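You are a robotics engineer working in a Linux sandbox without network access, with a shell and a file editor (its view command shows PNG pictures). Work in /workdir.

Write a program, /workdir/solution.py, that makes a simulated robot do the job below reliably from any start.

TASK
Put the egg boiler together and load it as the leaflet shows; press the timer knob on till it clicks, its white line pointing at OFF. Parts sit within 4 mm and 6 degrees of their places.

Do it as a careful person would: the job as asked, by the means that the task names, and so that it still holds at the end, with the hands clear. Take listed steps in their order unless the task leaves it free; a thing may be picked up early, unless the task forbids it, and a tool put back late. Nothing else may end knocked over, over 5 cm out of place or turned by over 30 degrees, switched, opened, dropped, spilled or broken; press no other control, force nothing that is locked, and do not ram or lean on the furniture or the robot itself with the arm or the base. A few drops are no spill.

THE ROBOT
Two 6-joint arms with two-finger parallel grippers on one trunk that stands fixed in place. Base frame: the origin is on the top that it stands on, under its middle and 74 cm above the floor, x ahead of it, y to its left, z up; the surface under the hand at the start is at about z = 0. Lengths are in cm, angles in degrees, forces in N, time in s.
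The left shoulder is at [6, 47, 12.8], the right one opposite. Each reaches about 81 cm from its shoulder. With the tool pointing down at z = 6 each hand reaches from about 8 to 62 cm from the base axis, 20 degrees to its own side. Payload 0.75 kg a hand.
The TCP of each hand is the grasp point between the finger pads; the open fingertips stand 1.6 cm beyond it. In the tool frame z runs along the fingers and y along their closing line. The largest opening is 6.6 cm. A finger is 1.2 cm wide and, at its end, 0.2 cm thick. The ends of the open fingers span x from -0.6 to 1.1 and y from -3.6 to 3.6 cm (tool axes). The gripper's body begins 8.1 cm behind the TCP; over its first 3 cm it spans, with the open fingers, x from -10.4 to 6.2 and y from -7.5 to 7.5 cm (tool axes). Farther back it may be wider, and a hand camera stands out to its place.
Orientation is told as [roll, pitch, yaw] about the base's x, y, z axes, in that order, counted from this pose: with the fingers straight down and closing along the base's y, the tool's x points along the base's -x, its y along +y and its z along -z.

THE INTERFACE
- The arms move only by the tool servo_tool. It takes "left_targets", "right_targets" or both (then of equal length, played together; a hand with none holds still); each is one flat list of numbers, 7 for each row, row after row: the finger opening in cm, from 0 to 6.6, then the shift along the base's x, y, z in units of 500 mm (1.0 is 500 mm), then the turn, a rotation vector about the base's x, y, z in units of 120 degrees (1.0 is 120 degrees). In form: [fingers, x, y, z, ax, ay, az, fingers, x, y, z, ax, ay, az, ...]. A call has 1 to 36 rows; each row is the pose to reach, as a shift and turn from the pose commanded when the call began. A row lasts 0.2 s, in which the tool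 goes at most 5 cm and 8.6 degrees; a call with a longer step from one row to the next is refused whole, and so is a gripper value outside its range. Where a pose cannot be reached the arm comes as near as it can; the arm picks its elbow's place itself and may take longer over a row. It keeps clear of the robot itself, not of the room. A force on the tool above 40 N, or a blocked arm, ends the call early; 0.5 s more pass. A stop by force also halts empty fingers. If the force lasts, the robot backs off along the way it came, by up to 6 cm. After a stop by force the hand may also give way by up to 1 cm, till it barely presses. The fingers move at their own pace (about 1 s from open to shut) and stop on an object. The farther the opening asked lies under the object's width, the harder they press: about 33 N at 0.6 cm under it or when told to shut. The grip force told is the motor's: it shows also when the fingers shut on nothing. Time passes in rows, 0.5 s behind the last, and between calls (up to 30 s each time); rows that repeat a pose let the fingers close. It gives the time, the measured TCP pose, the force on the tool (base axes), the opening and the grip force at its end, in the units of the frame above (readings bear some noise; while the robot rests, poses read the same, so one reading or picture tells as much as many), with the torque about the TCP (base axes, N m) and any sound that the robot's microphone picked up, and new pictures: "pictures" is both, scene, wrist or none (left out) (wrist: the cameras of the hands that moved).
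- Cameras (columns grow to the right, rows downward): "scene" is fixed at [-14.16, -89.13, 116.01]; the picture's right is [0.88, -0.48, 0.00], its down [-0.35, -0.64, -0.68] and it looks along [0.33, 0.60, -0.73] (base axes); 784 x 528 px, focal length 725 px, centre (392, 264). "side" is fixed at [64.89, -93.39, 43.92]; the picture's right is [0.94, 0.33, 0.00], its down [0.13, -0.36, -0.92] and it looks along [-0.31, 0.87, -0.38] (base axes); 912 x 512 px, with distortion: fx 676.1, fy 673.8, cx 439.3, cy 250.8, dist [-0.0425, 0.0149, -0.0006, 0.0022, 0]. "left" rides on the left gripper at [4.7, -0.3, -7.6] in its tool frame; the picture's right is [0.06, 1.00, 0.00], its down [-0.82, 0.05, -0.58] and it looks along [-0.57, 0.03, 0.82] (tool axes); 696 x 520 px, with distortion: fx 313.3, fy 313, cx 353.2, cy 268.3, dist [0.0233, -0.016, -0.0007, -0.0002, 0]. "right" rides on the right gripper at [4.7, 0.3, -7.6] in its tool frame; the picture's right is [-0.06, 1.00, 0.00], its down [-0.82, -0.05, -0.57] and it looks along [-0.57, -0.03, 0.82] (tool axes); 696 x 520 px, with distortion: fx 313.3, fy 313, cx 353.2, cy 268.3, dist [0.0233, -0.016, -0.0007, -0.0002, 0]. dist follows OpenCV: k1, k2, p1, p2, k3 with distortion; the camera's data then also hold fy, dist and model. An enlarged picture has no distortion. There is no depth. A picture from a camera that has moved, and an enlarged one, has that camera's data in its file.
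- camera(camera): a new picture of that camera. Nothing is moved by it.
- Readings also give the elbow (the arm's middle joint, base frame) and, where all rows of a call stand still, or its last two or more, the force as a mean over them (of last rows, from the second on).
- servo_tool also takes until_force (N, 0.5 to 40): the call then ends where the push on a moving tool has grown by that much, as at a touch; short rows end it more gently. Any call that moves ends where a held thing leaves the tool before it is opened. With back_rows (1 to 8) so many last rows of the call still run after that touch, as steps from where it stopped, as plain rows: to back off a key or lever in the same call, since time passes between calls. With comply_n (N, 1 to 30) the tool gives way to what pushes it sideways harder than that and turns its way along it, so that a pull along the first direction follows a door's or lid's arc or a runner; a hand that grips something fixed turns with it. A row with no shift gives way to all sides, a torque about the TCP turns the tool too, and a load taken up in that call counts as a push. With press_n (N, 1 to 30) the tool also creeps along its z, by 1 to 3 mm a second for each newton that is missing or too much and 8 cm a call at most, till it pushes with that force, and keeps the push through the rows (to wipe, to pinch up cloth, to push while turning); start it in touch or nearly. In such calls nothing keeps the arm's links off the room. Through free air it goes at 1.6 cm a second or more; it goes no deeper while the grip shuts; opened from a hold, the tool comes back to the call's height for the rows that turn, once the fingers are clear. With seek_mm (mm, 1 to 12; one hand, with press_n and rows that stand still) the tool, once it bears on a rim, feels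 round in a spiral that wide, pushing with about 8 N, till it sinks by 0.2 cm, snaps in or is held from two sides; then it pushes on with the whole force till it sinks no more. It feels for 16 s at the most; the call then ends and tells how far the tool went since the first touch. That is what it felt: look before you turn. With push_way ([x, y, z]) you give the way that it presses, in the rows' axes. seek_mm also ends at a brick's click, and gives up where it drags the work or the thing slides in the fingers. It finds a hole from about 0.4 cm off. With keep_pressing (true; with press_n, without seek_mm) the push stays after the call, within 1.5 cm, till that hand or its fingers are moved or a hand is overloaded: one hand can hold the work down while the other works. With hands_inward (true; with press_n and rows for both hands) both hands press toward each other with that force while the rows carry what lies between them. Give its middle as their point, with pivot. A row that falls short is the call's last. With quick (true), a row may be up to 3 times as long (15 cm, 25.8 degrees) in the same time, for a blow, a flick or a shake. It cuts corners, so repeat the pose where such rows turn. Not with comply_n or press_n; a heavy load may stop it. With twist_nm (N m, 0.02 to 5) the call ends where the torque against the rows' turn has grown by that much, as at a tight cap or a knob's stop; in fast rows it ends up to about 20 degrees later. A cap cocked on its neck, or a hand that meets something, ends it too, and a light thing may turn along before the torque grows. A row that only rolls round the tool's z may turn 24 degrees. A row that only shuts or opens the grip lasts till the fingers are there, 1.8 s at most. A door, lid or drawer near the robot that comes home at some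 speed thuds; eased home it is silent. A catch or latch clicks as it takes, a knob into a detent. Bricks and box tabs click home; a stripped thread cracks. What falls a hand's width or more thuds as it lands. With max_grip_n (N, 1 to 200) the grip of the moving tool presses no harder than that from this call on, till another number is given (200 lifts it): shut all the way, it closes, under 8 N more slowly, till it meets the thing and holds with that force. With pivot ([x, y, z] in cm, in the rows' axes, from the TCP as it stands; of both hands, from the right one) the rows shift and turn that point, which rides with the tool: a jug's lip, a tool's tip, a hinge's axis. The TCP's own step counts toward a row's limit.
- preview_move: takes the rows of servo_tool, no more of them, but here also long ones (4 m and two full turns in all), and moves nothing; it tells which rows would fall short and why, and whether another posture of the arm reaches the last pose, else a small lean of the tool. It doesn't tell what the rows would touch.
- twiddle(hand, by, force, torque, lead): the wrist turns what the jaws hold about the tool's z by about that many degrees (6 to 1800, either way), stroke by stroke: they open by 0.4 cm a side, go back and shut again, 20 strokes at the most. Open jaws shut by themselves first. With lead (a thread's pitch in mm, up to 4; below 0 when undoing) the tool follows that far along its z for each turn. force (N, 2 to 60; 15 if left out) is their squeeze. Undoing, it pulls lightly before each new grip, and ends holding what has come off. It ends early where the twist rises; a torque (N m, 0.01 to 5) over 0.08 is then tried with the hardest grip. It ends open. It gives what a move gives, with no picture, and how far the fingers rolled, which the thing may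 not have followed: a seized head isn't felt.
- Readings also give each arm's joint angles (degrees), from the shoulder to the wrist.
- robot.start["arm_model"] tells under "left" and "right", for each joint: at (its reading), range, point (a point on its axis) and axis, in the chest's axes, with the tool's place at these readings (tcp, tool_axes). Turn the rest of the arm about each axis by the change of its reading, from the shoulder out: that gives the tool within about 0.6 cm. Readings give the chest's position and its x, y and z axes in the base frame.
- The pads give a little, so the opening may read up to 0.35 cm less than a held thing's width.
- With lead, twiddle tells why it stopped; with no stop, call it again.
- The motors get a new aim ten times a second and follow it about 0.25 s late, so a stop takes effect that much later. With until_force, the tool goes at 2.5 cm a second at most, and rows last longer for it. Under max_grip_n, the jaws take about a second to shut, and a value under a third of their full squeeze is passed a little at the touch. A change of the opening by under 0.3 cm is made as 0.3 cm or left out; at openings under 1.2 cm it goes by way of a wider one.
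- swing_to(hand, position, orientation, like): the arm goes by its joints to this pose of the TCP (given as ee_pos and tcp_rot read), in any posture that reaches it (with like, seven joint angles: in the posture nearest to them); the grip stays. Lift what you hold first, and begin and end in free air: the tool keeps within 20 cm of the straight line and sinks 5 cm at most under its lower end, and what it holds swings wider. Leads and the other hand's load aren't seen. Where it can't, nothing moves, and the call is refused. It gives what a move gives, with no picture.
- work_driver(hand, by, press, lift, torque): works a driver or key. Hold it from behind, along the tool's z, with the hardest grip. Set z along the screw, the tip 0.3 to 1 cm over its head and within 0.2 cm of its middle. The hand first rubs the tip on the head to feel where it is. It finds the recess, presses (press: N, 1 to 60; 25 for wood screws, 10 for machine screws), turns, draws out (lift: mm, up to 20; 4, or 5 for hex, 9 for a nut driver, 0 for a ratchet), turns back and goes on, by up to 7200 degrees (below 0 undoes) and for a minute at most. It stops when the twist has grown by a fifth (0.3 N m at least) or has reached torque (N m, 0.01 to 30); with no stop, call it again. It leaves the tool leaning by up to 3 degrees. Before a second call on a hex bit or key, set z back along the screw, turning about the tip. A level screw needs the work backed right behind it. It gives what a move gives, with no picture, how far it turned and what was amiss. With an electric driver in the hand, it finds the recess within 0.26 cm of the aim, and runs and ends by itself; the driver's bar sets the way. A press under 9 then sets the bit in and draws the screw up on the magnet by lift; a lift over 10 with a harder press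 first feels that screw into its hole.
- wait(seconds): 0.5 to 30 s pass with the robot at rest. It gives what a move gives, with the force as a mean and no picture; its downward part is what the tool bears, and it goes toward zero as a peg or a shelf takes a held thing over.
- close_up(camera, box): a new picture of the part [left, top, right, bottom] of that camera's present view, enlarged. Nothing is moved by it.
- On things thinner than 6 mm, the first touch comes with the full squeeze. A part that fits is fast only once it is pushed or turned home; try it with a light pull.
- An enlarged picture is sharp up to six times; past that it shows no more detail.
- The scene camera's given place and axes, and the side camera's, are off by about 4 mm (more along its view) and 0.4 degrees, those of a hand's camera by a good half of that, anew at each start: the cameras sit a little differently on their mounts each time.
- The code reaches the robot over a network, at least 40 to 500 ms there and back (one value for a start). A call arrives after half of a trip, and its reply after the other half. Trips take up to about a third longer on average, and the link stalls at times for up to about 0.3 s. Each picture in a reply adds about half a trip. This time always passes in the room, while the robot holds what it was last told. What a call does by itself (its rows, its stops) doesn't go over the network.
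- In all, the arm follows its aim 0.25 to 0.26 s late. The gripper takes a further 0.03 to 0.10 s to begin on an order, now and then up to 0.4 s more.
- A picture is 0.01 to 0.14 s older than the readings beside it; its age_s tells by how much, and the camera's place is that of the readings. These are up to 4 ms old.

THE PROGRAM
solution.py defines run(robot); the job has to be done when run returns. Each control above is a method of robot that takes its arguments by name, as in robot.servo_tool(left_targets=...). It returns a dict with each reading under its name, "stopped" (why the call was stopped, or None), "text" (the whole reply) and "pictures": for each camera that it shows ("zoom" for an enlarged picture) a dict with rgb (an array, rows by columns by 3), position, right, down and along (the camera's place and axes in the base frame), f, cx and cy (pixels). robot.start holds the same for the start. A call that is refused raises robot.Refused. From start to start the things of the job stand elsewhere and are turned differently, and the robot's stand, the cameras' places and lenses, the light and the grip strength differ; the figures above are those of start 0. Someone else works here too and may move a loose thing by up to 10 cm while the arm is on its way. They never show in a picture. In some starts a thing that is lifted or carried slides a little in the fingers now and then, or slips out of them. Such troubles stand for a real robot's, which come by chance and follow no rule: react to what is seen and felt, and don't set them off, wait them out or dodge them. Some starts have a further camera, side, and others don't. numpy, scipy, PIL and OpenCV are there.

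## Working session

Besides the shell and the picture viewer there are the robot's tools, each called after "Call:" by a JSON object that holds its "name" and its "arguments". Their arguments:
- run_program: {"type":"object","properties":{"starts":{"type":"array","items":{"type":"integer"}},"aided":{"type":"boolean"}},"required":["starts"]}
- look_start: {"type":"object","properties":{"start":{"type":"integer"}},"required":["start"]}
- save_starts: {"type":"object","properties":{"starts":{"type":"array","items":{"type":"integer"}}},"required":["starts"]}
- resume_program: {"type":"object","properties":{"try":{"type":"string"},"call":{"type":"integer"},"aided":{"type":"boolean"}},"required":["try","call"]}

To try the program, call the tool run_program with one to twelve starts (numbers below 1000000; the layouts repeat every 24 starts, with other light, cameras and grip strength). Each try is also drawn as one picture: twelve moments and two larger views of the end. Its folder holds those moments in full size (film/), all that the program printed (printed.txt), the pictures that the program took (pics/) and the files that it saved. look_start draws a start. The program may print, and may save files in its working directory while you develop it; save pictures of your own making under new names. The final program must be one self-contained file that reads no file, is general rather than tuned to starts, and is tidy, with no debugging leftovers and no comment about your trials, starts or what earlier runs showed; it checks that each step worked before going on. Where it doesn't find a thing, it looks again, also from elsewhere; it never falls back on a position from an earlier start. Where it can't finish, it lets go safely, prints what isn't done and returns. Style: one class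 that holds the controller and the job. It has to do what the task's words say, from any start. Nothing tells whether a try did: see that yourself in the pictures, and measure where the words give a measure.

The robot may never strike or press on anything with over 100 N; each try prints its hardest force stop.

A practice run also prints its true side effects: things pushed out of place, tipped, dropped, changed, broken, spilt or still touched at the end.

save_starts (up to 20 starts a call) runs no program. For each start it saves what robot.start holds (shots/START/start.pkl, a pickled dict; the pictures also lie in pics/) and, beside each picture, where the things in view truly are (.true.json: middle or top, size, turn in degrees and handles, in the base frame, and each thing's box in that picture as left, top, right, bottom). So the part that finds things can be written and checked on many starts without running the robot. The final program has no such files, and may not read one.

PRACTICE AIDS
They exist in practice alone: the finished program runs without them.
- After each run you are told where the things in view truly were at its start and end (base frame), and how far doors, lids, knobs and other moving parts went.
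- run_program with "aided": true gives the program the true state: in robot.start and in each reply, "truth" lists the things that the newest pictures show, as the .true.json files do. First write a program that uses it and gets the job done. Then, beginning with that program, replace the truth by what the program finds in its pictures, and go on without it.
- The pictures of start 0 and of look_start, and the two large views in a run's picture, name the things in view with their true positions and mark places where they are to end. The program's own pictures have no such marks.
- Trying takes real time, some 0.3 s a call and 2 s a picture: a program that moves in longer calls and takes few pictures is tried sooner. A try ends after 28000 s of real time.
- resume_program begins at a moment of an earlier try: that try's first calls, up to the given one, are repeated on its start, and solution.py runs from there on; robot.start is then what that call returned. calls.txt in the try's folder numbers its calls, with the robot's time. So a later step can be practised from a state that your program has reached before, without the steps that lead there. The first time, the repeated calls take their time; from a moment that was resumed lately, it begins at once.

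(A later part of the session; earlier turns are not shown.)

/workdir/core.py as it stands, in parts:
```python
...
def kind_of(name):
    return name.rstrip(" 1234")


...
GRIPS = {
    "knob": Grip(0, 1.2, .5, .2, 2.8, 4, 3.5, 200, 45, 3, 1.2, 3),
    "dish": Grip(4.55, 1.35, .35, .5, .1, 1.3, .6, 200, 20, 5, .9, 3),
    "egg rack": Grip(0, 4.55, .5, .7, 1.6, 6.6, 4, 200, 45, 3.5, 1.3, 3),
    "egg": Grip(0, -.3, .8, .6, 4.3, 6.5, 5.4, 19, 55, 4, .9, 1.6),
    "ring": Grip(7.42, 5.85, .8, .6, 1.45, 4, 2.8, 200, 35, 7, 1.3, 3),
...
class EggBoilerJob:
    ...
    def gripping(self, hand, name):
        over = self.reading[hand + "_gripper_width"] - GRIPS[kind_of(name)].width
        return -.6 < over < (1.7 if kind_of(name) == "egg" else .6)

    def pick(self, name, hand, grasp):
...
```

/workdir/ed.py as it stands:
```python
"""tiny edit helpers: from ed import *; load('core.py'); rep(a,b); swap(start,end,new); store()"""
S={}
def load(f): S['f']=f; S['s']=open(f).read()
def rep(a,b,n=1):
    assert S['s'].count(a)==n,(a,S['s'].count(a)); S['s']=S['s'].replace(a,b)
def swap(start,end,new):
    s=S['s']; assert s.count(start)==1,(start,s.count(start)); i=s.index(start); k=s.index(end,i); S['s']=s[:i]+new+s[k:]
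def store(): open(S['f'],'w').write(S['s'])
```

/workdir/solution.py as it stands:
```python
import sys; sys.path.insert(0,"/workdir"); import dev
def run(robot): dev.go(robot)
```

```bash
cd /workdir && grep -E "INSTALL|MOVE|DONE|placed: egg" runs/033_start127/printed.txt | cut -c1-170 | sed -n 9,42p
```

```text
[145 z66]   placed: egg rack in base [-0.08 -0.05  7.01] turn [  0.34   0.11 179.95] misfit 0.21 TRUE [-0.1   0.04  9.6 ] tilt 0 yaw 0.0
[145 z66] DONE egg rack in base [-0.08 -0.05  7.01] turn [  0.34   0.11 179.95] misfit 0.21 TRUE [-0.1   0.04  9.6 ] tilt 0 yaw 0.0
[145 z66] INSTALL egg call 145 clock 237.6
[145 z66] MOVE egg 1
[179 z77]   placed: egg 1 in base [-3.23  2.96  9.24] turn [ 0.76 -0.09] misfit 0.13 TRUE [-3.26  2.91  9.2 ] tilt 0 yaw -82.0
[179 z77] MOVE egg 4
[204 z88]   placed: egg 1 in base [-3.18  2.93  9.25] turn [0.77 0.28] misfit 0.14 TRUE [-3.26  2.91  9.2 ] tilt 0 yaw -83.0
[204 z88]   placed: egg 4 in base [3.05 3.04 9.18] turn [-0.02  0.61] misfit 0.13 TRUE [2.96 3.08 9.1 ] tilt 0 yaw -149.0
[204 z88] MOVE egg 2
[232 z99]   placed: egg 1 in base [-3.16  2.95  9.24] turn [0.95 0.14] misfit 0.16 TRUE [-3.25  3.01  9.2 ] tilt 0 yaw -83.0
[232 z99]   placed: egg 2 in base [-3.06 -3.29  9.26] turn [ 0.37 -0.24] misfit 0.12 TRUE [-3.08 -3.21  9.2 ] tilt 0 yaw -130.0
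[232 z99]   placed: egg 4 in base [3.07 3.07 9.17] turn [0.14 0.65] misfit 0.15 TRUE [2.96 3.08 9.1 ] tilt 0 yaw -149.0
[232 z99] MOVE egg 3
[259 z110]   placed: egg 1 in base [-3.23  3.13  9.21] turn [ 1.95 -0.02] misfit 0.33 TRUE [-3.25  3.1   9.1 ] tilt 1 yaw -88.0
[259 z110]   placed: egg 2 in base [-3.06 -3.12  9.25] turn [0.26 0.02] misfit 0.12 TRUE [-3.07 -3.01  9.2 ] tilt 0 yaw -126.0
[259 z110]   placed: egg 3 in base [ 3.2  -2.92  9.25] turn [0.65 0.87] misfit 0.18 TRUE [ 3.15 -2.84  9.2 ] tilt 1 yaw -50.0
[259 z110]   placed: egg 4 in base [3.   3.33 9.17] turn [0.26 0.49] misfit 0.17 TRUE [2.88 3.38 9.1 ] tilt 0 yaw -148.0
[259 z110] DONE egg 1 in base [-3.23  3.13  9.21] turn [ 1.95 -0.02] misfit 0.33 TRUE [-3.25  3.1   9.1 ] tilt 1 yaw -88.0
[259 z110] DONE egg 2 in base [-3.06 -3.12  9.25] turn [0.26 0.02] misfit 0.12 TRUE [-3.07 -3.01  9.2 ] tilt 0 yaw -126.0
[259 z110] DONE egg 3 in base [ 3.2  -2.92  9.25] turn [0.65 0.87] misfit 0.18 TRUE [ 3.15 -2.84  9.2 ] tilt 1 yaw -50.0
[259 z110] DONE egg 4 in base [3.   3.33 9.17] turn [0.26 0.49] misfit 0.17 TRUE [2.88 3.38 9.1 ] tilt 0 yaw -148.0
[259 z110] INSTALL ring call 259 clock 453.2
[259 z110] MOVE ring
[282 z121] DONE ring in base [-0.01 -0.09  7.  ] turn [-0.07  0.03] misfit 0.22 TRUE [-0.11 -0.06 10.4 ] tilt 0 yaw 106.0
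[282 z121] INSTALL cup rack call 282 clock 487.8
[282 z121] MOVE cup rack
[314 z132] MOVE cup rack
[338 z143] DONE cup rack in base [-0.04  0.03 13.03] turn [-0.02 -0.18 -0.05] misfit 0.28 TRUE [-0.1   0.14 15.3 ] tilt 0 yaw 0.0
[338 z143] INSTALL cup call 338 clock 560.0
[338 z143] MOVE cup 2
[365 z154] MOVE cup 1
[391 z165] MOVE cup 1
[418 z176] DONE cup 1 in base [-0.23 -4.21 12.2 ] turn [0.32 0.92] misfit 0.59 TRUE [-0.22 -4.06 13.6 ] tilt 0 yaw -10.0
[418 z176] DONE cup 2 in base [-0.11  4.03 12.2 ] turn [0.57 0.09] misfit 0.35 TRUE [-0.19  4.05 13.6 ] tilt 0 yaw 142.0
```

```bash
cd /workdir && cat > /tmp/e.py <<'E'
import sys; sys.path.insert(0,'/workdir')
from ed import *
load('core.py')
rep('''        over = self.reading[hand + "_gripper_width"] - GRIPS[kind_of(name)].width
        return -.6 < over < (1.7 if kind_of(name) == "egg" else .6)
''','''        """Whether the fingers stand at the part's width, and not shut on nothing."""
        opening, width = self.reading[hand + "_gripper_width"], GRIPS[kind_of(name)].width
        return max(width - .6, .1) < opening < width + (1.7 if kind_of(name) == "egg" else .6)
''')
store()
E
python3 /tmp/e.py && cp core.py solution.py && cp core.py sol_034.py && python3 -c "import solution" && awk 'length>120' solution.py | wc -l && diff sol_028.py solution.py
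```

```text
0
251c251
<     "dish": Grip(4.55, 1.35, .35, .5, .1, 2.5, .6, 200, 20, 5, .9, 3),
---
>     "dish": Grip(4.55, 1.35, .35, .5, .1, 1.3, .6, 200, 20, 5, .9, 3),
919,920c919,921
<         their ends. An egg is carried low; all else passes over whatever may have been moved unseen."""
<         if kind_of(self.held(hand) or "") == "egg":
---
>         their ends. What a fall would break or upset is carried low; all else passes over whatever may have been
>         moved unseen."""
>         if kind_of(self.held(hand) or "") in ("egg", "knob"):
1066,1067c1067,1070
<         cost = np.array([dislike + self.awkwardness(hand, places, grip.above, 4)
<                          + (0 if T is None else self.awkwardness(hand, T @ grasps, 3, 6)) for hand in hands])
---
>         cost = np.array([dislike + self.awkwardness(hand, places, grip.above, 4) for hand in hands])
>         if T is not None:  # leave some reach to spare, since a part never lies in the fingers quite as planned
>             cost += [self.awkwardness(hand, T @ grasps, 3, 6) + 3 * np.isinf(self.strain(hand, along(2, .7) @ places))
>                      for hand in hands]
1197,1198c1200,1202
<         over = self.reading[hand + "_gripper_width"] - GRIPS[kind_of(name)].width
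<         return -.6 < over < (1.7 if kind_of(name) == "egg" else .6)
---
>         """Whether the fingers stand at the part's width, and not shut on nothing."""
>         opening, width = self.reading[hand + "_gripper_width"], GRIPS[kind_of(name)].width
>         return max(width - .6, .1) < opening < width + (1.7 if kind_of(name) == "egg" else .6)
1412c1416,1417
<             self.done |= {n for n in names if self.misfit(n) < min(.55 + .1 * self.tries[n], .9) and not self.loose(n)}
---
>             self.done |= {n for n in names if not self.loose(n)
>                           and self.misfit(n) < np.interp(self.tries[n], (0, 3, 9), (.55, .85, 1))}
```

Call:
{"name": "run_program", "arguments": {"starts": [132,133,134,135,136,137,138,139,140,141,142,143]}}

```text
start 132: the program ran to its end; ended at 680 s after 440 calls; force stops 1, the hardest at 40 N; side effects: none; picture: runs/034_start132/film.png
truly, at the start (base frame, cm): egg boiler base middle [35.1, -0.1, 3.9], turned -86.0 degrees; water dish middle [27.2, -36.9, 1.6], turned 22.0 degrees; red egg rack middle [29.5, 19.2, 3.4], turned -90.0 degrees; white egg middle [19.6, 37.0, 2.9], turned 175.0 degrees; white egg middle [32.1, 40.1, 4.3], turned -90.0 degrees; white egg middle [21.5, 30.5, 3.7], turned -92.0 degrees; white egg middle [32.1, 33.3, 4.3], turned -90.0 degrees; steam ring middle [53.5, 38.8, 4.0], turned 51.0 degrees; white cup rack middle [28.3, -20.4, 3.1], turned -90.0 degrees; poaching cup middle [41.8, 16.6, 2.2], turned -119.0 degrees; poaching cup middle [50.2, 15.3, 2.2], turned -90.0 degrees; boiler lid middle [52.4, -40.8, 4.8], turned -129.0 degrees; timer knob middle [51.3, -17.3, 1.7], turned -57.0 degrees; green drying board middle [37.7, 27.7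, 1.2], turned -90.0 degrees; green drying board middle [36.6, -28.5, 0.4], turned -90.0 degrees; egg boiler leaflet middle [65.7, 0.6, 13.3], turned -89.0 degrees
truly, at the end (base frame, cm): egg boiler base middle [35.1, -0.1, 3.9], turned -86.0 degrees; water dish middle [37.6, 0.0, 4.8], turned 85.0 degrees; red egg rack middle [37.6, 0.2, 9.6], turned -85.0 degrees; white egg middle [40.4, 3.5, 9.2], turned -90.0 degrees; white egg middle [34.2, 3.0, 9.2], turned -116.0 degrees; white egg middle [34.8, -3.2, 9.2], turned -168.0 degrees; white egg middle [41.0, -2.6, 9.2], turned -79.0 degrees; steam ring middle [37.6, 0.1, 10.4], turned 36.0 degrees; white cup rack middle [37.6, 0.1, 15.3], turned -86.0 degrees; poaching cup middle [37.9, -3.9, 13.6], turned -155.0 degrees; poaching cup middle [37.3, 4.2, 13.6], turned -114.0 degrees; boiler lid middle [37.6, 0.1, 17.2], turned -74.0 degrees; timer knob middle [26.8, -0.7, 3.9], turned -86.0 degrees; red napkin middle [30.8, -57.2, 2.1], its own corners [[31.3, -55.2, 0.1], [40.4, -59.6, 0.2], [37.1, -49.0, 0.1], [20.7, -53.4, 0.1]], 33% lying open; green drying board middle [36.6, -28.5, 0.4], turned -90.0 degrees; green drying board middle [37.7, 27.7, 1.2], turned -90.0 degrees
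Trying again: the left arm was stopped: stopped in row 6 (left hand): the force on the tool passed its limit at 40 N (the readings are from after the stop); the commanded pose is now the measured one.
The egg boiler is put together and loaded.

start 133: the program ran to its end; ended at 671 s after 459 calls; force stops 0; side effects: none; picture: runs/034_start133/film.png
truly, at the start (base frame, cm): egg boiler base middle [37.3, 0.7, 3.9], turned -92.0 degrees; water dish middle [26.8, -35.1, 1.6], turned 8.0 degrees; red egg rack middle [29.3, 19.5, 3.4], turned -90.0 degrees; white egg middle [25.1, 40.4, 4.3], turned -90.0 degrees; white egg middle [29.6, 49.5, 2.3], turned -6.0 degrees; white egg middle [16.2, 33.1, 2.9], turned 165.0 degrees; white egg middle [31.9, 33.6, 4.3], turned -90.0 degrees; steam ring middle [54.8, 36.4, 4.1], turned -1.0 degrees; white cup rack middle [26.6, -18.3, 3.1], turned -90.0 degrees; poaching cup middle [41.6, 17.8, 2.2], turned 111.0 degrees; poaching cup middle [50.0, 15.5, 2.2], turned -90.0 degrees; boiler lid middle [50.5, -38.6, 4.8], turned 84.0 degrees; timer knob middle [37.1, -13.4, 1.7], turned 15.0 degrees; green drying board middle [37.5, 28.0, 1.2], turned -90.0 degrees; green drying board middle [34.8, -26.5, 0.4], turned -90.0 degrees; egg boiler leaflet middle [66.8, 0.7, 13.3], turned -89.0 degrees
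truly, at the end (base frame, cm): egg boiler base middle [37.3, 0.7, 3.9], turned -92.0 degrees; water dish middle [39.8, 0.7, 4.8], turned -24.0 degrees; red egg rack middle [39.9, 0.7, 9.6], turned -93.0 degrees; white egg middle [37.0, 3.9, 9.1], turned -123.0 degrees; white egg middle [42.9, -2.5, 9.2], turned -80.0 degrees; white egg middle [43.2, 3.6, 9.2], turned -57.0 degrees; white egg middle [36.7, -2.3, 9.2], turned -73.0 degrees; steam ring middle [39.8, 0.7, 10.4], turned -21.0 degrees; white cup rack middle [39.7, 0.7, 15.3], turned -90.0 degrees; poaching cup middle [39.8, -3.3, 13.6], turned 62.0 degrees; poaching cup middle [39.7, 4.8, 13.6], turned -101.0 degrees; boiler lid middle [39.8, 0.6, 17.2], turned 141.0 degrees; timer knob middle [29.0, 1.0, 3.9], turned -90.0 degrees; red napkin middle [30.8, -57.2, 2.1], its own corners [[31.3, -55.2, 0.1], [40.4, -59.6, 0.2], [37.1, -49.0, 0.1], [20.7, -53.4, 0.1]], 33% lying open; green drying board middle [37.5, 28.0, 1.2], turned -90.0 degrees; green drying board middle [34.8, -26.5, 0.4], turned -90.0 degrees
Trying again: the egg 2 cannot be brought to its place.
The egg boiler is put together and loaded.

start 134: the program ran to its end; ended at 941 s after 498 calls; force stops 0; side effects: none; picture: runs/034_start134/film.png
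truly, at the start (base frame, cm): egg boiler base middle [35.7, 1.2, 3.9], turned -92.0 degrees; water dish middle [26.6, -39.3, 1.6], turned 148.0 degrees; red egg rack middle [29.3, 19.5, 3.4], turned -90.0 degrees; white egg middle [25.1, 40.4, 4.3], turned -90.0 degrees; white egg middle [31.9, 40.4, 4.3], turned -90.0 degrees; white egg middle [18.2, 21.1, 2.9], turned 5.0 degrees; white egg middle [31.9, 33.6, 4.3], turned -90.0 degrees; steam ring middle [44.8, 45.9, 4.1], turned 95.0 degrees; white cup rack middle [29.3, -19.8, 3.1], turned -90.0 degrees; poaching cup middle [43.5, 21.0, 2.2], turned -90.0 degrees; poaching cup middle [50.0, 15.5, 2.2], turned -90.0 degrees; boiler lid middle [45.0, -35.5, 5.0], turned -90.0 degrees; timer knob middle [48.4, -17.7, 1.7], turned -75.0 degrees; green drying board middle [37.5, 28.0, 1.2], turned -90.0 degrees; green drying board middle [37.5, -28.0, 0.4], turned -90.0 degrees; egg boiler leaflet middle [66.9, -2.2, 13.3], turned -91.0 degrees
truly, at the end (base frame, cm): egg boiler base middle [35.7, 1.2, 3.9], turned -92.0 degrees; water dish middle [38.2, 1.1, 4.8], turned -114.0 degrees; red egg rack middle [38.2, 1.3, 9.6], turned -89.0 degrees; white egg middle [35.1, 4.4, 9.2], turned -101.0 degrees; white egg middle [41.3, 4.4, 9.2], turned -172.0 degrees; white egg middle [41.3, -1.8, 9.2], turned -67.0 degrees; white egg middle [35.1, -1.8, 9.2], turned 127.0 degrees; steam ring middle [38.3, 1.1, 10.4], turned 43.0 degrees; white cup rack middle [38.3, 1.1, 15.3], turned -90.0 degrees; poaching cup middle [38.3, 5.3, 13.6], turned -111.0 degrees; poaching cup middle [38.3, -2.9, 13.6], turned -132.0 degrees; boiler lid middle [38.3, 1.1, 17.2], turned -64.0 degrees; timer knob middle [27.5, 1.5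, 3.9], turned -92.0 degrees; red napkin middle [30.8, -57.2, 2.1], its own corners [[31.3, -55.2, 0.1], [40.4, -59.6, 0.2], [37.1, -49.0, 0.1], [20.7, -53.4, 0.1]], 33% lying open; green drying board middle [37.5, 28.0, 1.2], turned -90.0 degrees; green drying board middle [37.5, -28.0, 0.4], turned -90.0 degrees
The egg boiler is put together and loaded.

start 135: the program ran to its end; ended at 860 s after 438 calls; force stops 0; side effects: none; picture: runs/034_start135/film.png
truly, at the start (base frame, cm): egg boiler base middle [36.4, -0.3, 3.9], turned -92.0 degrees; water dish middle [26.1, -37.6, 1.6], turned -33.0 degrees; red egg rack middle [28.6, 20.3, 3.4], turned -92.0 degrees; white egg middle [15.8, 36.4, 2.9], turned -92.0 degrees; white egg middle [25.3, 45.5, 3.7], turned 3.0 degrees; white egg middle [15.4, 21.7, 2.9], turned 129.0 degrees; white egg middle [31.7, 34.3, 4.3], turned -92.0 degrees; steam ring middle [53.9, 40.8, 3.9], turned 165.0 degrees; white cup rack middle [29.3, -19.8, 3.1], turned -90.0 degrees; poaching cup middle [40.2, 16.1, 2.2], turned 4.0 degrees; poaching cup middle [48.9, 20.6, 2.2], turned 79.0 degrees; boiler lid middle [54.9, -36.1, 4.9], turned -102.0 degrees; timer knob middle [49.0, -12.7, 1.7], turned -40.0 degrees; green drying board middle [37.1, 28.5, 1.2], turned -92.0 degrees; green drying board middle [37.5, -28.0, 0.4], turned -90.0 degrees; egg boiler leaflet middle [66.6, 0.8, 13.3], turned -89.0 degrees
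truly, at the end (base frame, cm): egg boiler base middle [36.4, -0.3, 3.9], turned -92.0 degrees; water dish middle [38.8, -0.5, 4.8], turned -46.0 degrees; red egg rack middle [38.9, -0.4, 9.6], turned -92.0 degrees; white egg middle [42.2, 2.6, 9.2], turned 27.0 degrees; white egg middle [35.9, 2.9, 9.2], turned -90.0 degrees; white egg middle [41.9, -3.6, 9.2], turned 96.0 degrees; white egg middle [35.7, -3.3, 9.2], turned 125.0 degrees; steam ring middle [38.9, -0.3, 10.4], turned 134.0 degrees; white cup rack middle [38.9, -0.4, 15.3], turned -92.0 degrees; poaching cup middle [38.8, -4.4, 13.6], turned -14.0 degrees; poaching cup middle [39.1, 3.8, 13.6], turned 58.0 degrees; boiler lid middle [39.0, -0.4, 17.2], turned -54.0 degrees; timer knob middle [28.1, 0.0, 3.9], turned -91.0 degrees; red napkin middle [30.8, -57.1, 2.1], its own corners [[31.3, -55.2, 0.1], [40.4, -59.5, 0.2], [37.2, -49.0, 0.1], [20.7, -53.4, 0.1]], 33% lying open; green drying board middle [37.1, 28.5, 1.2], turned -92.0 degrees; green drying board middle [37.5, -28.0, 0.4], turned -90.0 degrees
The egg boiler is put together and loaded.

start 136: the program ran to its end; ended at 761 s after 524 calls; force stops 0; side effects: none; picture: runs/034_start136/film.png
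truly, at the start (base frame, cm): egg boiler base middle [36.0, -4.1, 3.9], turned -92.0 degrees; water dish middle [29.7, -41.9, 1.6], turned 106.0 degrees; red egg rack middle [29.3, 14.5, 3.4], turned -90.0 degrees; white egg middle [17.2, 38.6, 2.9], turned -141.0 degrees; white egg middle [26.8, 44.0, 2.3], turned -14.0 degrees; white egg middle [15.5, 18.0, 2.9], turned -47.0 degrees; white egg middle [31.9, 28.6, 4.3], turned -90.0 degrees; steam ring middle [44.0, 33.5, 4.2], turned -89.0 degrees; white cup rack middle [32.7, -26.7, 3.1], turned 87.0 degrees; poaching cup middle [43.5, 16.0, 2.2], turned -90.0 degrees; poaching cup middle [50.0, 10.5, 2.2], turned -90.0 degrees; boiler lid middle [54.0, -40.7, 4.9], turned -130.0 degrees; timer knob middle [52.3, -10.6, 0.9], turned -80.0 degrees; green drying board middle [37.5, 23.0, 1.2], turned -90.0 degrees; green drying board middle [36.3, -33.1, 0.4], turned -89.0 degrees; red napkin middle [30.8, -62.2, 2.1], its own corners [[31.3, -60.2, 0.1], [40.4, -64.6, 0.2], [37.1, -54.0, 0.1], [20.7, -58.4, 0.1]], 33% lying open
truly, at the end (base frame, cm): egg boiler base middle [36.0, -4.1, 3.9], turned -92.0 degrees; water dish middle [38.5, -4.3, 4.8], turned 154.0 degrees; red egg rack middle [38.5, -4.2, 9.6], turned -94.0 degrees; white egg middle [35.6, -0.9, 9.2], turned 36.0 degrees; white egg middle [41.4, -7.5, 9.2], turned -174.0 degrees; white egg middle [35.2, -7.1, 9.2], turned -79.0 degrees; white egg middle [41.8, -1.3, 9.2], turned -173.0 degrees; steam ring middle [38.5, -4.2, 10.4], turned -141.0 degrees; white cup rack middle [38.4, -4.1, 15.3], turned 87.0 degrees; poaching cup middle [38.7, 0.1, 13.6], turned -115.0 degrees; poaching cup middle [38.1, -8.2, 13.6], turned -142.0 degrees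; boiler lid middle [38.6, -4.1, 17.2], turned -82.0 degrees; timer knob middle [27.7, -3.8, 3.9], turned -93.0 degrees; green drying board middle [36.3, -33.1, 0.4], turned -89.0 degrees; red napkin middle [30.8, -62.2, 2.1], its own corners [[31.3, -60.2, 0.1], [40.4, -64.6, 0.2], [37.1, -54.0, 0.1], [20.7, -58.4, 0.1]], 33% lying open; green drying board middle [37.5, 23.0, 1.2], turned -90.0 degrees
Trying again: the dish is not where it was.
Trying again: the egg 3 cannot be brought to its place.
The egg boiler is put together and loaded.

start 137: the program ran to its end; ended at 1000 s after 571 calls; force stops 0; side effects: none; picture: runs/034_start137/film.png
truly, at the start (base frame, cm): egg boiler base middle [35.8, -0.2, 3.9], turned 83.0 degrees; water dish middle [27.5, -38.0, 1.6], turned -90.0 degrees; red egg rack middle [29.3, 19.5, 3.4], turned -90.0 degrees; white egg middle [15.1, 35.3, 2.2], turned -83.0 degrees; white egg middle [31.9, 40.4, 4.3], turned -90.0 degrees; white egg middle [17.6, 28.8, 2.9], turned -29.0 degrees; white egg middle [31.9, 33.6, 4.3], turned -90.0 degrees; steam ring middle [48.4, 41.0, 4.1], turned -118.0 degrees; white cup rack middle [29.3, -19.8, 3.1], turned -90.0 degrees; poaching cup middle [40.8, 20.0, 2.2], turned 174.0 degrees; poaching cup middle [50.0, 15.5, 2.2], turned -90.0 degrees; boiler lid middle [50.7, -32.1, 5.0], turned -170.0 degrees; timer knob middle [51.0, -19.4, 1.7], turned -82.0 degrees; green drying board middle [37.5, 28.0, 1.2], turned -90.0 degrees; green drying board middle [37.5, -28.0, 0.4], turned -90.0 degrees; egg boiler leaflet middle [66.6, 1.4, 13.3], turned -89.0 degrees
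truly, at the end (base frame, cm): egg boiler base middle [35.0, -2.9, 3.9], turned 88.0 degrees; water dish middle [32.4, -2.7, 4.8], turned -49.0 degrees; red egg rack middle [32.4, -2.9, 9.6], turned -96.0 degrees; white egg middle [35.0, -6.6, 9.2], turned -41.0 degrees; white egg middle [29.6, 0.5, 9.2], turned -156.0 degrees; white egg middle [35.2, -2.4, 10.2], turned -86.0 degrees; white egg middle [29.0, -5.7, 9.2], turned -39.0 degrees; steam ring middle [33.9, 3.1, 8.4], turned -180.0 degrees; white cup rack middle [38.9, 12.5, 3.2], turned 66.0 degrees; poaching cup middle [34.1, 14.3, 2.2], turned 153.0 degrees; poaching cup middle [50.0, 15.5, 2.2], turned -90.0 degrees; boiler lid middle [50.7, -32.1, 5.0], turned -170.0 degrees; timer knob middle [43.2, -3.1, 3.9], turned 87.0 degrees; red napkin middle [30.8, -57.2, 2.1], its own corners [[31.3, -55.2, 0.1], [40.4, -59.6, 0.2], [37.1, -49.0, 0.1], [20.7, -53.4, 0.1]], 33% lying open; green drying board middle [37.5, -28.0, 0.4], turned -90.0 degrees; green drying board middle [37.5, 28.0, 1.2], turned -90.0 degrees
Trying again: the left arm was stopped: stopped in row 12 (left hand): the held thing left the tool; the commanded pose is now the measured one.
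Trying again: the boiler is not where it was.
Trying again: the fingers missed the cup 1.
Trying again: the cup 1 is nowhere to be seen.
Trying again: the cup 1 is nowhere to be seen.
Stopping: the cup 1 could not be seated.
Not in place: cup 1, cup 2, lid.

start 138: the program ran to its end; ended at 1019 s after 552 calls; force stops 0; side effects: none; picture: runs/034_start138/film.png
truly, at the start (base frame, cm): egg boiler base middle [37.4, -1.4, 3.9], turned -91.0 degrees; water dish middle [26.5, -38.3, 1.6], turned -91.0 degrees; red egg rack middle [30.8, 19.2, 3.4], turned 178.0 degrees; white egg middle [17.5, 36.9, 2.9], turned -139.0 degrees; white egg middle [31.9, 40.4, 4.3], turned -90.0 degrees; white egg middle [17.2, 25.6, 2.9], turned 124.0 degrees; white egg middle [31.9, 33.6, 4.3], turned -90.0 degrees; steam ring middle [49.2, 44.9, 4.0], turned -89.0 degrees; white cup rack middle [26.9, -20.1, 3.1], turned -180.0 degrees; poaching cup middle [50.0, 21.7, 2.2], turned -23.0 degrees; poaching cup middle [45.4, 13.3, 2.2], turned -19.0 degrees; boiler lid middle [52.4, -32.9, 5.0], turned -11.0 degrees; timer knob middle [40.1, -18.6, 1.7], turned 176.0 degrees; green drying board middle [37.5, 28.0, 1.2], turned -90.0 degrees; green drying board middle [36.7, -28.5, 0.4], turned -91.0 degrees; egg boiler leaflet middle [67.5, 1.0, 13.3], turned -90.0 degrees
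truly, at the end (base frame, cm): egg boiler base middle [37.4, -1.4, 3.9], turned -91.0 degrees; red egg rack middle [39.9, -1.5, 9.6], turned 178.0 degrees; white egg middle [36.9, 1.7, 9.2], turned 40.0 degrees; white egg middle [43.1, 1.5, 9.2], turned -129.0 degrees; white egg middle [42.9, -4.7, 9.2], turned -81.0 degrees; white egg middle [36.7, -4.5, 9.1], turned 118.0 degrees; steam ring middle [40.0, -1.5, 10.4], turned 176.0 degrees; white cup rack middle [40.0, -1.4, 15.3], turned 88.0 degrees; poaching cup middle [40.2, 2.7, 13.6], turned -53.0 degrees; poaching cup middle [39.8, -5.5, 13.6], turned 12.0 degrees; boiler lid middle [40.0, -1.5, 17.2], turned 14.0 degrees; timer knob middle [29.1, -1.2, 3.9], turned -91.0 degrees; red napkin middle [30.8, -57.2, 2.1], its own corners [[31.3, -55.2, 0.1], [40.4, -59.6, 0.2], [37.1, -49.0, 0.1], [20.7, -53.4, 0.1]], 33% lying open; green drying board middle [36.7, -28.5, 0.4], turned -91.0 degrees; green drying board middle [37.5, 28.0, 1.2], turned -90.0 degrees
Trying again: the egg 4 cannot be brought to its place.
Trying again: the left arm was stopped: stopped in row 6 (left hand): the held thing left the tool; the commanded pose is now the measured one.
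Trying again: the right arm was stopped: stopped in row 6 (right hand): the held thing left the tool; the commanded pose is now the measured one.
Trying again: the left arm was stopped: stopped in row 6 (left hand): the held thing left the tool; the commanded pose is now the measured one.
The egg boiler is put together and loaded.

start 139: the program ran to its end; ended at 881 s after 582 calls; force stops 0; side effects: none; picture: runs/034_start139/film.png
truly, at the start (base frame, cm): egg boiler base middle [35.3, 0.4, 3.9], turned -93.0 degrees; water dish middle [26.3, -35.5, 1.6], turned 150.0 degrees; red egg rack middle [29.3, 19.5, 3.4], turned -90.0 degrees; white egg middle [19.7, 43.2, 2.7], turned -91.0 degrees; white egg middle [27.4, 49.3, 2.3], turned 176.0 degrees; white egg middle [17.3, 22.3, 2.9], turned 132.0 degrees; white egg middle [31.9, 33.6, 4.3], turned -90.0 degrees; steam ring middle [51.3, 36.8, 4.2], turned -125.0 degrees; white cup rack middle [29.3, -19.8, 3.1], turned -90.0 degrees; poaching cup middle [43.5, 21.0, 2.2], turned -90.0 degrees; poaching cup middle [51.3, 12.8, 2.2], turned 179.0 degrees; boiler lid middle [47.8, -31.3, 5.0], turned 93.0 degrees; timer knob middle [42.8, -12.6, 1.7], turned -80.0 degrees; red napkin middle [30.8, -57.2, 2.1], its own corners [[31.3, -55.2, 0.1], [40.4, -59.6, 0.2], [37.1, -49.0, 0.1], [20.7, -53.4, 0.1]], 33% lying open; green drying board middle [37.5, -28.0, 0.4], turned -90.0 degrees; green drying board middle [37.5, 28.0, 1.2], turned -90.0 degrees
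truly, at the end (base frame, cm): egg boiler base middle [35.3, 0.4, 3.9], turned -93.0 degrees; water dish middle [37.8, 0.3, 4.8], turned -142.0 degrees; red egg rack middle [37.9, 0.2, 9.6], turned -93.0 degrees; white egg middle [35.0, 3.4, 9.2], turned -137.0 degrees; white egg middle [40.8, -3.1, 9.2], turned 42.0 degrees; white egg middle [34.6, -2.7, 9.2], turned -173.0 degrees; white egg middle [41.2, 3.1, 9.2], turned -178.0 degrees; steam ring middle [37.8, 0.4, 10.4], turned -148.0 degrees; white cup rack middle [37.8, 0.5, 15.3], turned -93.0 degrees; poaching cup middle [38.0, 4.6, 13.6], turned -122.0 degrees; poaching cup middle [37.6, -3.7, 13.6], turned 134.0 degrees; boiler lid middle [37.9, 0.3, 17.2], turned 125.0 degrees; timer knob middle [27.1, 0.9, 3.9], turned -96.0 degrees; red napkin middle [30.8, -57.2, 2.1], its own corners [[31.3, -55.2, 0.1], [40.4, -59.6, 0.2], [37.1, -49.0, 0.1], [20.7, -53.4, 0.1]], 33% lying open; green drying board middle [37.5, 28.0, 1.2], turned -90.0 degrees; green drying board middle [37.5, -28.0, 0.4], turned -90.0 degrees
Trying again: the egg 3 cannot be brought to its place.
The egg boiler is put together and loaded.

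start 140: the program ran to its end; ended at 656 s after 472 calls; force stops 0; side effects: none; picture: runs/034_start140/film.png
truly, at the start (base frame, cm): egg boiler base middle [36.9, -0.5, 3.9], turned -90.0 degrees; water dish middle [24.8, -38.8, 1.6], turned -119.0 degrees; red egg rack middle [29.3, 19.5, 3.4], turned -90.0 degrees; white egg middle [17.9, 37.3, 2.9], turned -142.0 degrees; white egg middle [31.9, 40.4, 4.3], turned -90.0 degrees; white egg middle [18.3, 29.5, 2.9], turned 80.0 degrees; white egg middle [31.9, 33.6, 4.3], turned -90.0 degrees; steam ring middle [43.5, 37.4, 4.2], turned -90.0 degrees; white cup rack middle [31.0, -18.4, 3.1], turned -5.0 degrees; poaching cup middle [43.5, 21.0, 2.2], turned -90.0 degrees; poaching cup middle [50.0, 15.5, 2.2], turned -90.0 degrees; boiler lid middle [50.3, -32.1, 5.0], turned 92.0 degrees; timer knob middle [52.4, -15.3, 1.7], turned -57.0 degrees; red napkin middle [30.8, -57.2, 2.1], its own corners [[31.3, -55.2, 0.1], [40.4, -59.6, 0.2], [37.1, -49.0, 0.1], [20.7, -53.4, 0.1]], 33% lying open; green drying board middle [37.5, -28.0, 0.4], turned -90.0 degrees; green drying board middle [37.5, 28.0, 1.2], turned -90.0 degrees
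truly, at the end (base frame, cm): egg boiler base middle [36.9, -0.5, 3.9], turned -90.0 degrees; water dish middle [39.4, -0.5, 4.8], turned -129.0 degrees; red egg rack middle [39.4, -0.6, 9.6], turned -91.0 degrees; white egg middle [36.3, 2.5, 9.2], turned 48.0 degrees; white egg middle [42.5, 2.5, 9.2], turned -161.0 degrees; white egg middle [36.3, -3.7, 9.1], turned -61.0 degrees; white egg middle [42.5, -3.7, 9.1], turned 179.0 degrees; steam ring middle [39.4, -0.4, 10.4], turned -108.0 degrees; white cup rack middle [39.5, -0.4, 15.3], turned 90.0 degrees; poaching cup middle [39.5, 3.7, 13.6], turned -117.0 degrees; poaching cup middle [39.4, -4.4, 13.6], turned -126.0 degrees; boiler lid middle [39.5, -0.5, 17.2], turned 133.0 degrees; timer knob middle [28.6, -0.5, 3.9], turned -88.0 degrees; red napkin middle [30.8, -57.2, 2.1], its own corners [[31.3, -55.2, 0.1], [40.4, -59.6, 0.2], [37.1, -49.0, 0.1], [20.7, -53.4, 0.1]], 33% lying open; green drying board middle [37.5, 28.0, 1.2], turned -90.0 degrees; green drying board middle [37.5, -28.0, 0.4], turned -90.0 degrees
The egg boiler is put together and loaded.

start 141: the program ran to its end; ended at 727 s after 468 calls; force stops 0; side effects: none; picture: runs/034_start141/film.png
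truly, at the start (base frame, cm): egg boiler base middle [35.9, 0.1, 3.9], turned -90.0 degrees; water dish middle [26.2, -38.7, 1.6], turned -88.0 degrees; red egg rack middle [29.3, 19.5, 3.4], turned -90.0 degrees; white egg middle [18.3, 35.4, 2.9], turned -83.0 degrees; white egg middle [31.9, 40.4, 4.3], turned -90.0 degrees; white egg middle [25.1, 33.6, 4.3], turned -90.0 degrees; white egg middle [21.3, 48.7, 2.3], turned -16.0 degrees; steam ring middle [49.7, 38.6, 4.2], turned -112.0 degrees; white cup rack middle [27.5, -20.4, 3.1], turned -88.0 degrees; poaching cup middle [43.5, 21.0, 2.2], turned -90.0 degrees; poaching cup middle [50.0, 15.5, 2.2], turned -90.0 degrees; boiler lid middle [52.2, -38.9, 4.8], turned -1.0 degrees; timer knob middle [46.6, -11.8, 1.7], turned 117.0 degrees; green drying board middle [37.5, 28.0, 1.2], turned -90.0 degrees; green drying board middle [36.0, -28.4, 0.4], turned -88.0 degrees; egg boiler leaflet middle [66.9, -4.5, 13.3], turned -92.0 degrees
truly, at the end (base frame, cm): egg boiler base middle [35.9, 0.1, 3.9], turned -90.0 degrees; water dish middle [38.4, 0.1, 4.8], turned -98.0 degrees; red egg rack middle [38.4, 0.1, 9.6], turned -90.0 degrees; white egg middle [41.6, 3.2, 9.2], turned 29.0 degrees; white egg middle [35.3, 3.2, 9.2], turned -140.0 degrees; white egg middle [35.4, -3.0, 9.2], turned 72.0 degrees; white egg middle [41.6, -3.0, 9.2], turned 170.0 degrees; steam ring middle [38.5, 0.1, 10.4], turned -152.0 degrees; white cup rack middle [38.5, 0.1, 15.3], turned -90.0 degrees; poaching cup middle [38.6, 4.2, 13.6], turned -109.0 degrees; poaching cup middle [38.5, -4.0, 13.6], turned -120.0 degrees; boiler lid middle [38.5, 0.0, 17.2], turned 50.0 degrees; timer knob middle [27.6, 0.1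, 3.9], turned -89.0 degrees; red napkin middle [30.8, -57.2, 2.1], its own corners [[31.3, -55.2, 0.1], [40.4, -59.6, 0.2], [37.1, -49.0, 0.1], [20.7, -53.4, 0.1]], 33% lying open; green drying board middle [37.5, 28.0, 1.2], turned -90.0 degrees; green drying board middle [36.0, -28.4, 0.4], turned -88.0 degrees
The egg boiler is put together and loaded.

start 142: the program ran to its end; ended at 617 s after 404 calls; force stops 0; side effects: none; picture: runs/034_start142/film.png
truly, at the start (base frame, cm): egg boiler base middle [36.2, -5.9, 3.9], turned -87.0 degrees; water dish middle [26.3, -39.9, 1.6], turned 88.0 degrees; red egg rack middle [29.3, 14.5, 3.4], turned -90.0 degrees; white egg middle [17.5, 34.2, 2.9], turned 178.0 degrees; white egg middle [23.5, 39.2, 3.7], turned 92.0 degrees; white egg middle [17.5, 9.2, 2.9], turned -136.0 degrees; white egg middle [31.9, 28.6, 4.3], turned -90.0 degrees; steam ring middle [52.8, 32.5, 4.1], turned 3.0 degrees; white cup rack middle [29.3, -24.8, 3.1], turned -90.0 degrees; poaching cup middle [43.5, 16.0, 2.2], turned -90.0 degrees; poaching cup middle [50.0, 10.5, 2.2], turned -90.0 degrees; boiler lid middle [54.9, -42.7, 4.8], turned 49.0 degrees; timer knob middle [40.6, -25.4, 1.7], turned -3.0 degrees; green drying board middle [37.5, 23.0, 1.2], turned -90.0 degrees; egg boiler leaflet middle [66.0, -1.0, 13.3], turned -88.0 degrees; green drying board middle [37.5, -33.0, 0.4], turned -90.0 degrees
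truly, at the end (base frame, cm): egg boiler base middle [36.2, -5.9, 3.9], turned -87.0 degrees; water dish middle [38.8, -5.7, 4.8], turned 130.0 degrees; red egg rack middle [38.8, -5.6, 9.6], turned -87.0 degrees; white egg middle [41.7, -2.4, 9.2], turned -20.0 degrees; white egg middle [35.5, -2.6, 9.2], turned 75.0 degrees; white egg middle [42.0, -8.6, 9.1], turned -117.0 degrees; white egg middle [35.8, -8.8, 9.1], turned 33.0 degrees; steam ring middle [38.8, -5.7, 10.4], turned -74.0 degrees; white cup rack middle [38.8, -5.7, 15.3], turned -88.0 degrees; poaching cup middle [38.7, -1.6, 13.6], turned -108.0 degrees; poaching cup middle [38.9, -9.8, 13.6], turned -86.0 degrees; boiler lid middle [38.9, -5.8, 17.2], turned 89.0 degrees; timer knob middle [28.0, -6.2, 3.9], turned -85.0 degrees; green drying board middle [37.5, -33.0, 0.4], turned -90.0 degrees; red napkin middle [30.8, -62.2, 2.1], its own corners [[31.3, -60.2, 0.1], [40.4, -64.6, 0.2], [37.1, -54.0, 0.1], [20.7, -58.4, 0.1]], 33% lying open; green drying board middle [37.5, 23.0, 1.2], turned -90.0 degrees
The egg boiler is put together and loaded.

start 143: the program ran to its end; ended at 911 s after 543 calls; force stops 0; side effects: none; picture: runs/034_start143/film.png
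truly, at the start (base frame, cm): egg boiler base middle [38.6, 1.2, 3.9], turned 92.0 degrees; water dish middle [27.5, -38.0, 1.6], turned -90.0 degrees; red egg rack middle [29.3, 19.5, 3.4], turned -90.0 degrees; white egg middle [19.0, 37.2, 2.9], turned 107.0 degrees; white egg middle [31.9, 40.4, 4.3], turned -90.0 degrees; white egg middle [15.1, 15.3, 2.9], turned 40.0 degrees; white egg middle [38.8, 29.1, 2.9], turned -88.0 degrees; steam ring middle [56.2, 33.9, 4.0], turned 178.0 degrees; white cup rack middle [26.8, -19.6, 3.1], turned 92.0 degrees; poaching cup middle [43.5, 21.0, 2.2], turned -90.0 degrees; poaching cup middle [50.0, 15.5, 2.2], turned -90.0 degrees; boiler lid middle [54.9, -36.9, 4.9], turned 53.0 degrees; timer knob middle [50.0, -11.8, 1.7], turned 118.0 degrees; green drying board middle [37.5, 28.0, 1.2], turned -90.0 degrees; green drying board middle [37.5, -28.0, 0.4], turned -90.0 degrees; egg boiler leaflet middle [66.5, -1.6, 13.3], turned -88.0 degrees
truly, at the end (base frame, cm): egg boiler base middle [38.8, 0.9, 3.9], turned 90.0 degrees; water dish middle [36.2, 0.9, 4.8], turned -13.0 degrees; red egg rack middle [36.3, 0.8, 9.6], turned -92.0 degrees; white egg middle [33.3, 4.0, 9.2], turned 95.0 degrees; white egg middle [39.5, 3.8, 9.1], turned 178.0 degrees; white egg middle [33.1, -2.2, 9.2], turned -97.0 degrees; white egg middle [39.4, -2.4, 9.1], turned -32.0 degrees; steam ring middle [36.2, 0.9, 10.4], turned 145.0 degrees; white cup rack middle [36.2, 0.8, 15.3], turned 88.0 degrees; poaching cup middle [36.4, 4.8, 13.6], turned -162.0 degrees; poaching cup middle [36.1, -3.3, 13.6], turned -119.0 degrees; boiler lid middle [36.3, 0.9, 17.2], turned 105.0 degrees; timer knob middle [47.0, 0.9, 3.9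], turned 90.0 degrees; red napkin middle [30.8, -57.1, 2.1], its own corners [[31.3, -55.2, 0.1], [40.4, -59.5, 0.2], [37.2, -49.0, 0.1], [20.7, -53.4, 0.1]], 33% lying open; green drying board middle [37.5, 28.0, 1.2], turned -90.0 degrees; green drying board middle [37.5, -28.0, 0.4], turned -90.0 degrees
Trying again: the right arm was stopped: stopped in row 6 (right hand): the held thing left the tool; the commanded pose is now the measured one.
Trying again: the left arm was stopped: stopped in row 5 (left hand): the held thing left the tool; the commanded pose is now the measured one.
The egg boiler is put together and loaded.
```

View /workdir/runs/034_start137/film.png

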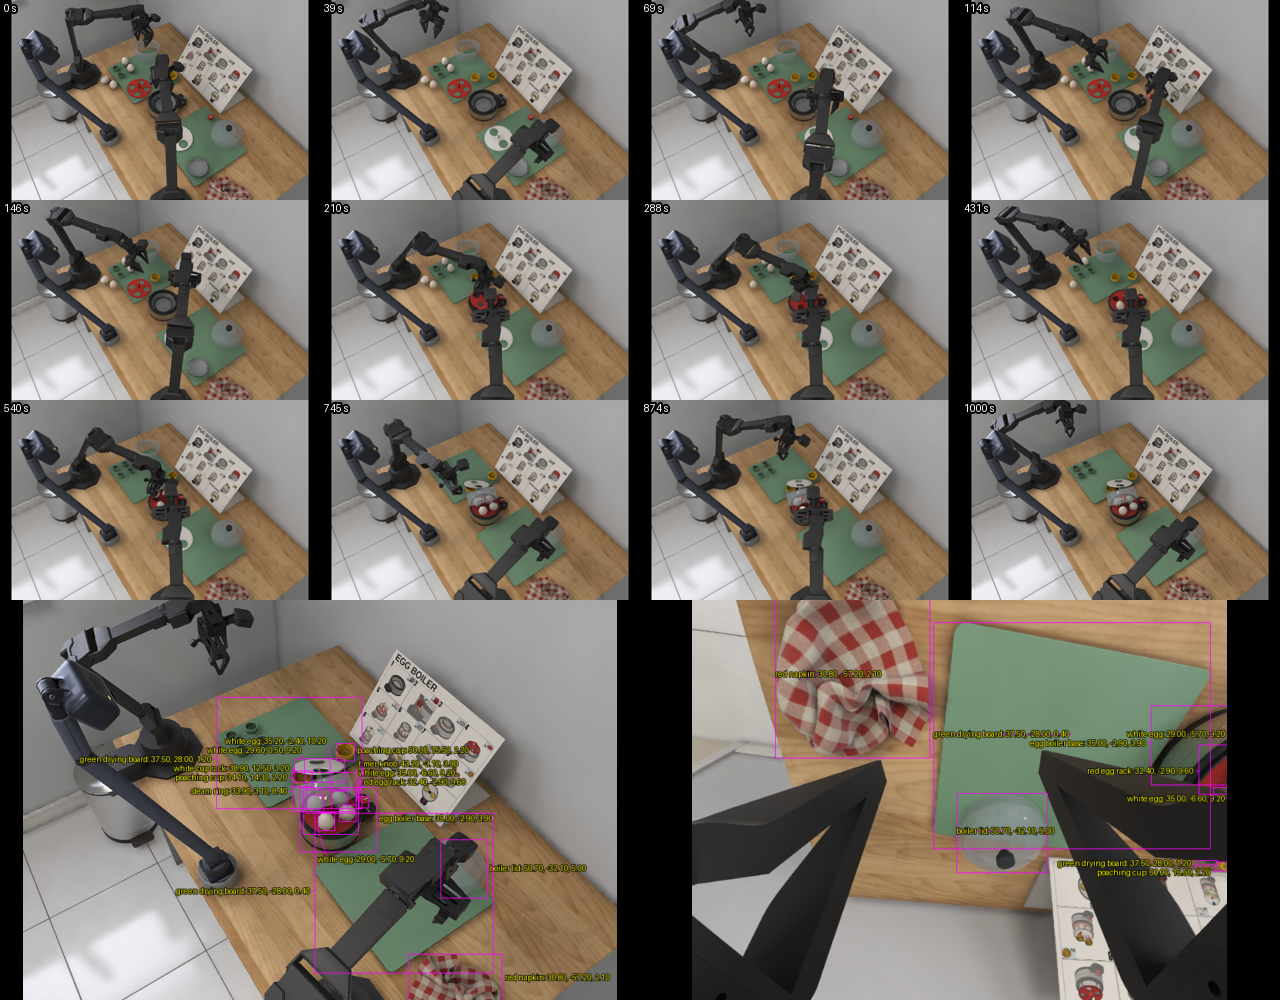

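```bash
cd /workdir; ls runs/034_start137 runs/034_start137/film; wc -l runs/034_start137/calls.txt; sed -n 1,3p runs/034_start137/calls.txt | cut -c1-300; grep -n -i -E "stopped|left the|heard" runs/034_start137/calls.txt | cut -c1-250 | head; ls runs/034_start137/pics | wc -l
```

```text
runs/034_start137:
calls.txt
film
film.png
pics
printed.txt
solution.py

runs/034_start137/film:
00_0s.png
01_39s.png
02_69s.png
03_114s.png
04_146s.png
05_210s.png
06_288s.png
07_431s.png
08_540s.png
09_745s.png
10_874s.png
11_1000s.png
571 runs/034_start137/calls.txt
1 2.5 s servo_tool
2 6.3 s servo_tool
3 9.7 s servo_tool
496
```

```bash
cd /workdir && ls runs/034_start137/pics | grep png | sed -n '150,215p' | tr '\n' ' '; echo; awk '$2>600 && $2<790' runs/034_start137/calls.txt | awk '{printf "%s:%s%s ", $1,$2,substr($4,1,1)}'; cat mont.py
```

```text
396_zoom.png 403_zoom.png 405_zoom.png 406_zoom.png 408_zoom.png 409_zoom.png 412_zoom.png 413_zoom.png 418_zoom.png 419_zoom.png 423_zoom.png 425_zoom.png 427_zoom.png 428_zoom.png 430_zoom.png 432_zoom.png 439_zoom.png 445_zoom.png 446_zoom.png 448_zoom.png 449_zoom.png 451_zoom.png 453_zoom.png 457_zoom.png 459_zoom.png 460_zoom.png 462_zoom.png 463_zoom.png 466_zoom.png 467_zoom.png 470_zoom.png 471_zoom.png 479_zoom.png 481_zoom.png 483_zoom.png 488_zoom.png 489_zoom.png 491_zoom.png 493_zoom.png 495_zoom.png 497_zoom.png 499_zoom.png 502_zoom.png 504_zoom.png 506_zoom.png 508_zoom.png 511_zoom.png 513_zoom.png 516_zoom.png 517_zoom.png 520_zoom.png 522_zoom.png 530_zoom.png 533_zoom.png 534_zoom.png 536_zoom.png 537_zoom.png 539_zoom.png 541_zoom.png 543_zoom.png 544_zoom.png 546_zoom.png 548_zoom.png 550_zoom.png 551_zoom.png 553_zoom.png 
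353:600.8s 354:600.8c 355:602.6s 356:603.6s 357:604.6s 358:605.6s 359:607.4s 360:609.2s 361:609.3c 362:613.4s 363:613.4c 364:614.0c 365:615.8s 366:615.8c 367:616.3c 368:617.4s 369:619.0s 370:619.1c 371:619.6c 372:620.8s 373:622.4s 374:624.4s 375:626.6s 376:626.7c 377:627.2c 378:632.5s 379:635.6s 380:635.7c 381:639.4s 382:639.5c 383:642.7s 384:642.8c 385:643.2c 386:648.8s 387:648.9c 388:650.8s 389:650.9c 390:652.6s 391:653.6s 392:654.7s 393:655.7s 394:657.7s 395:659.5s 396:659.6c 397:663.6s 398:665.2s 399:667.3s 400:669.5s 401:669.6c 402:670.2c 403:672.7s 404:672.8c 405:673.2c 406:679.4s 407:679.5c 408:681.4s 409:681.5c 410:683.4s 411:685.6s 412:687.4s 413:687.5c 414:693.3s 415:693.4c 416:693.8c 417:695.8s 418:695.9c 419:696.3c 420:698.3s 421:700.4s 422:700.5c 423:700.8c 424:704.7s 425:704.8c 426:705.3c 427:708.2s 428:713.4s 429:716.2s 430:718.2s 431:719.6s 432:721.6s 433:724.9s 434:725.0c 435:728.5s 436:728.5c 437:733.4s 438:733.5c 439:737.9s 440:741.4s 441:745.2s 442:745.3c 443:746.0c 444:748.8s 445:748.9c 446:752.7s 447:752.8c 448:757.3s 449:757.4c 450:761.3s 451:761.4c 452:765.5s 453:765.6c 454:768.9s 455:772.8s 456:772.9c 457:775.7s 458:775.8c 459:779.3s 460:779.4c 461:783.5s 462:783.6c 463:787.1s 464:787.2c import sys, cv2, numpy as np
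def mont(files, out, cols=3, scale=1.0, labels=None):
    ims=[]
    for i,f in enumerate(files):
        im=cv2.imread(f) if isinstance(f,str) else f
        if im is None: im=np.zeros((100,100,3),np.uint8)
        im=cv2.resize(im,None,fx=scale,fy=scale,interpolation=cv2.INTER_AREA if scale<1 else cv2.INTER_CUBIC)
        t=labels[i] if labels else (f[-28:] if isinstance(f,str) else str(i))
        cv2.putText(im,t,(4,16),0,0.5,(0,255,255),1)
        ims.append(im)
    h=max(i.shape[0] for i in ims); w=max(i.shape[1] for i in ims)
    rows=(len(ims)+cols-1)//cols
    M=np.zeros((rows*h,cols*w,3),np.uint8)
    for k,im in enumerate(ims):
        M[(k//cols)*h:(k//cols)*h+im.shape[0],(k%cols)*w:(k%cols)*w+im.shape[1]]=im
    cv2.imwrite(out,M)
if __name__=='__main__':
    mont(sys.argv[4:],sys.argv[1],int(sys.argv[2]),float(sys.argv[3]))
```

```bash
cd /workdir && P=runs/034_start137/pics; python3 mont.py view/b.png 4 0.55 $(for n in 403 405 406 408 409 412 413 418 419 423 425 427 428 430 432 439; do echo $P/${n}_zoom.png; done); ls $P | grep png | sed -n '150,175p' | tr '\n' ' '
```

```text
396_zoom.png 403_zoom.png 405_zoom.png 406_zoom.png 408_zoom.png 409_zoom.png 412_zoom.png 413_zoom.png 418_zoom.png 419_zoom.png 423_zoom.png 425_zoom.png 427_zoom.png 428_zoom.png 430_zoom.png 432_zoom.png 439_zoom.png 445_zoom.png 446_zoom.png 448_zoom.png 449_zoom.png 451_zoom.png 453_zoom.png 457_zoom.png 459_zoom.png 460_zoom.png 
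```

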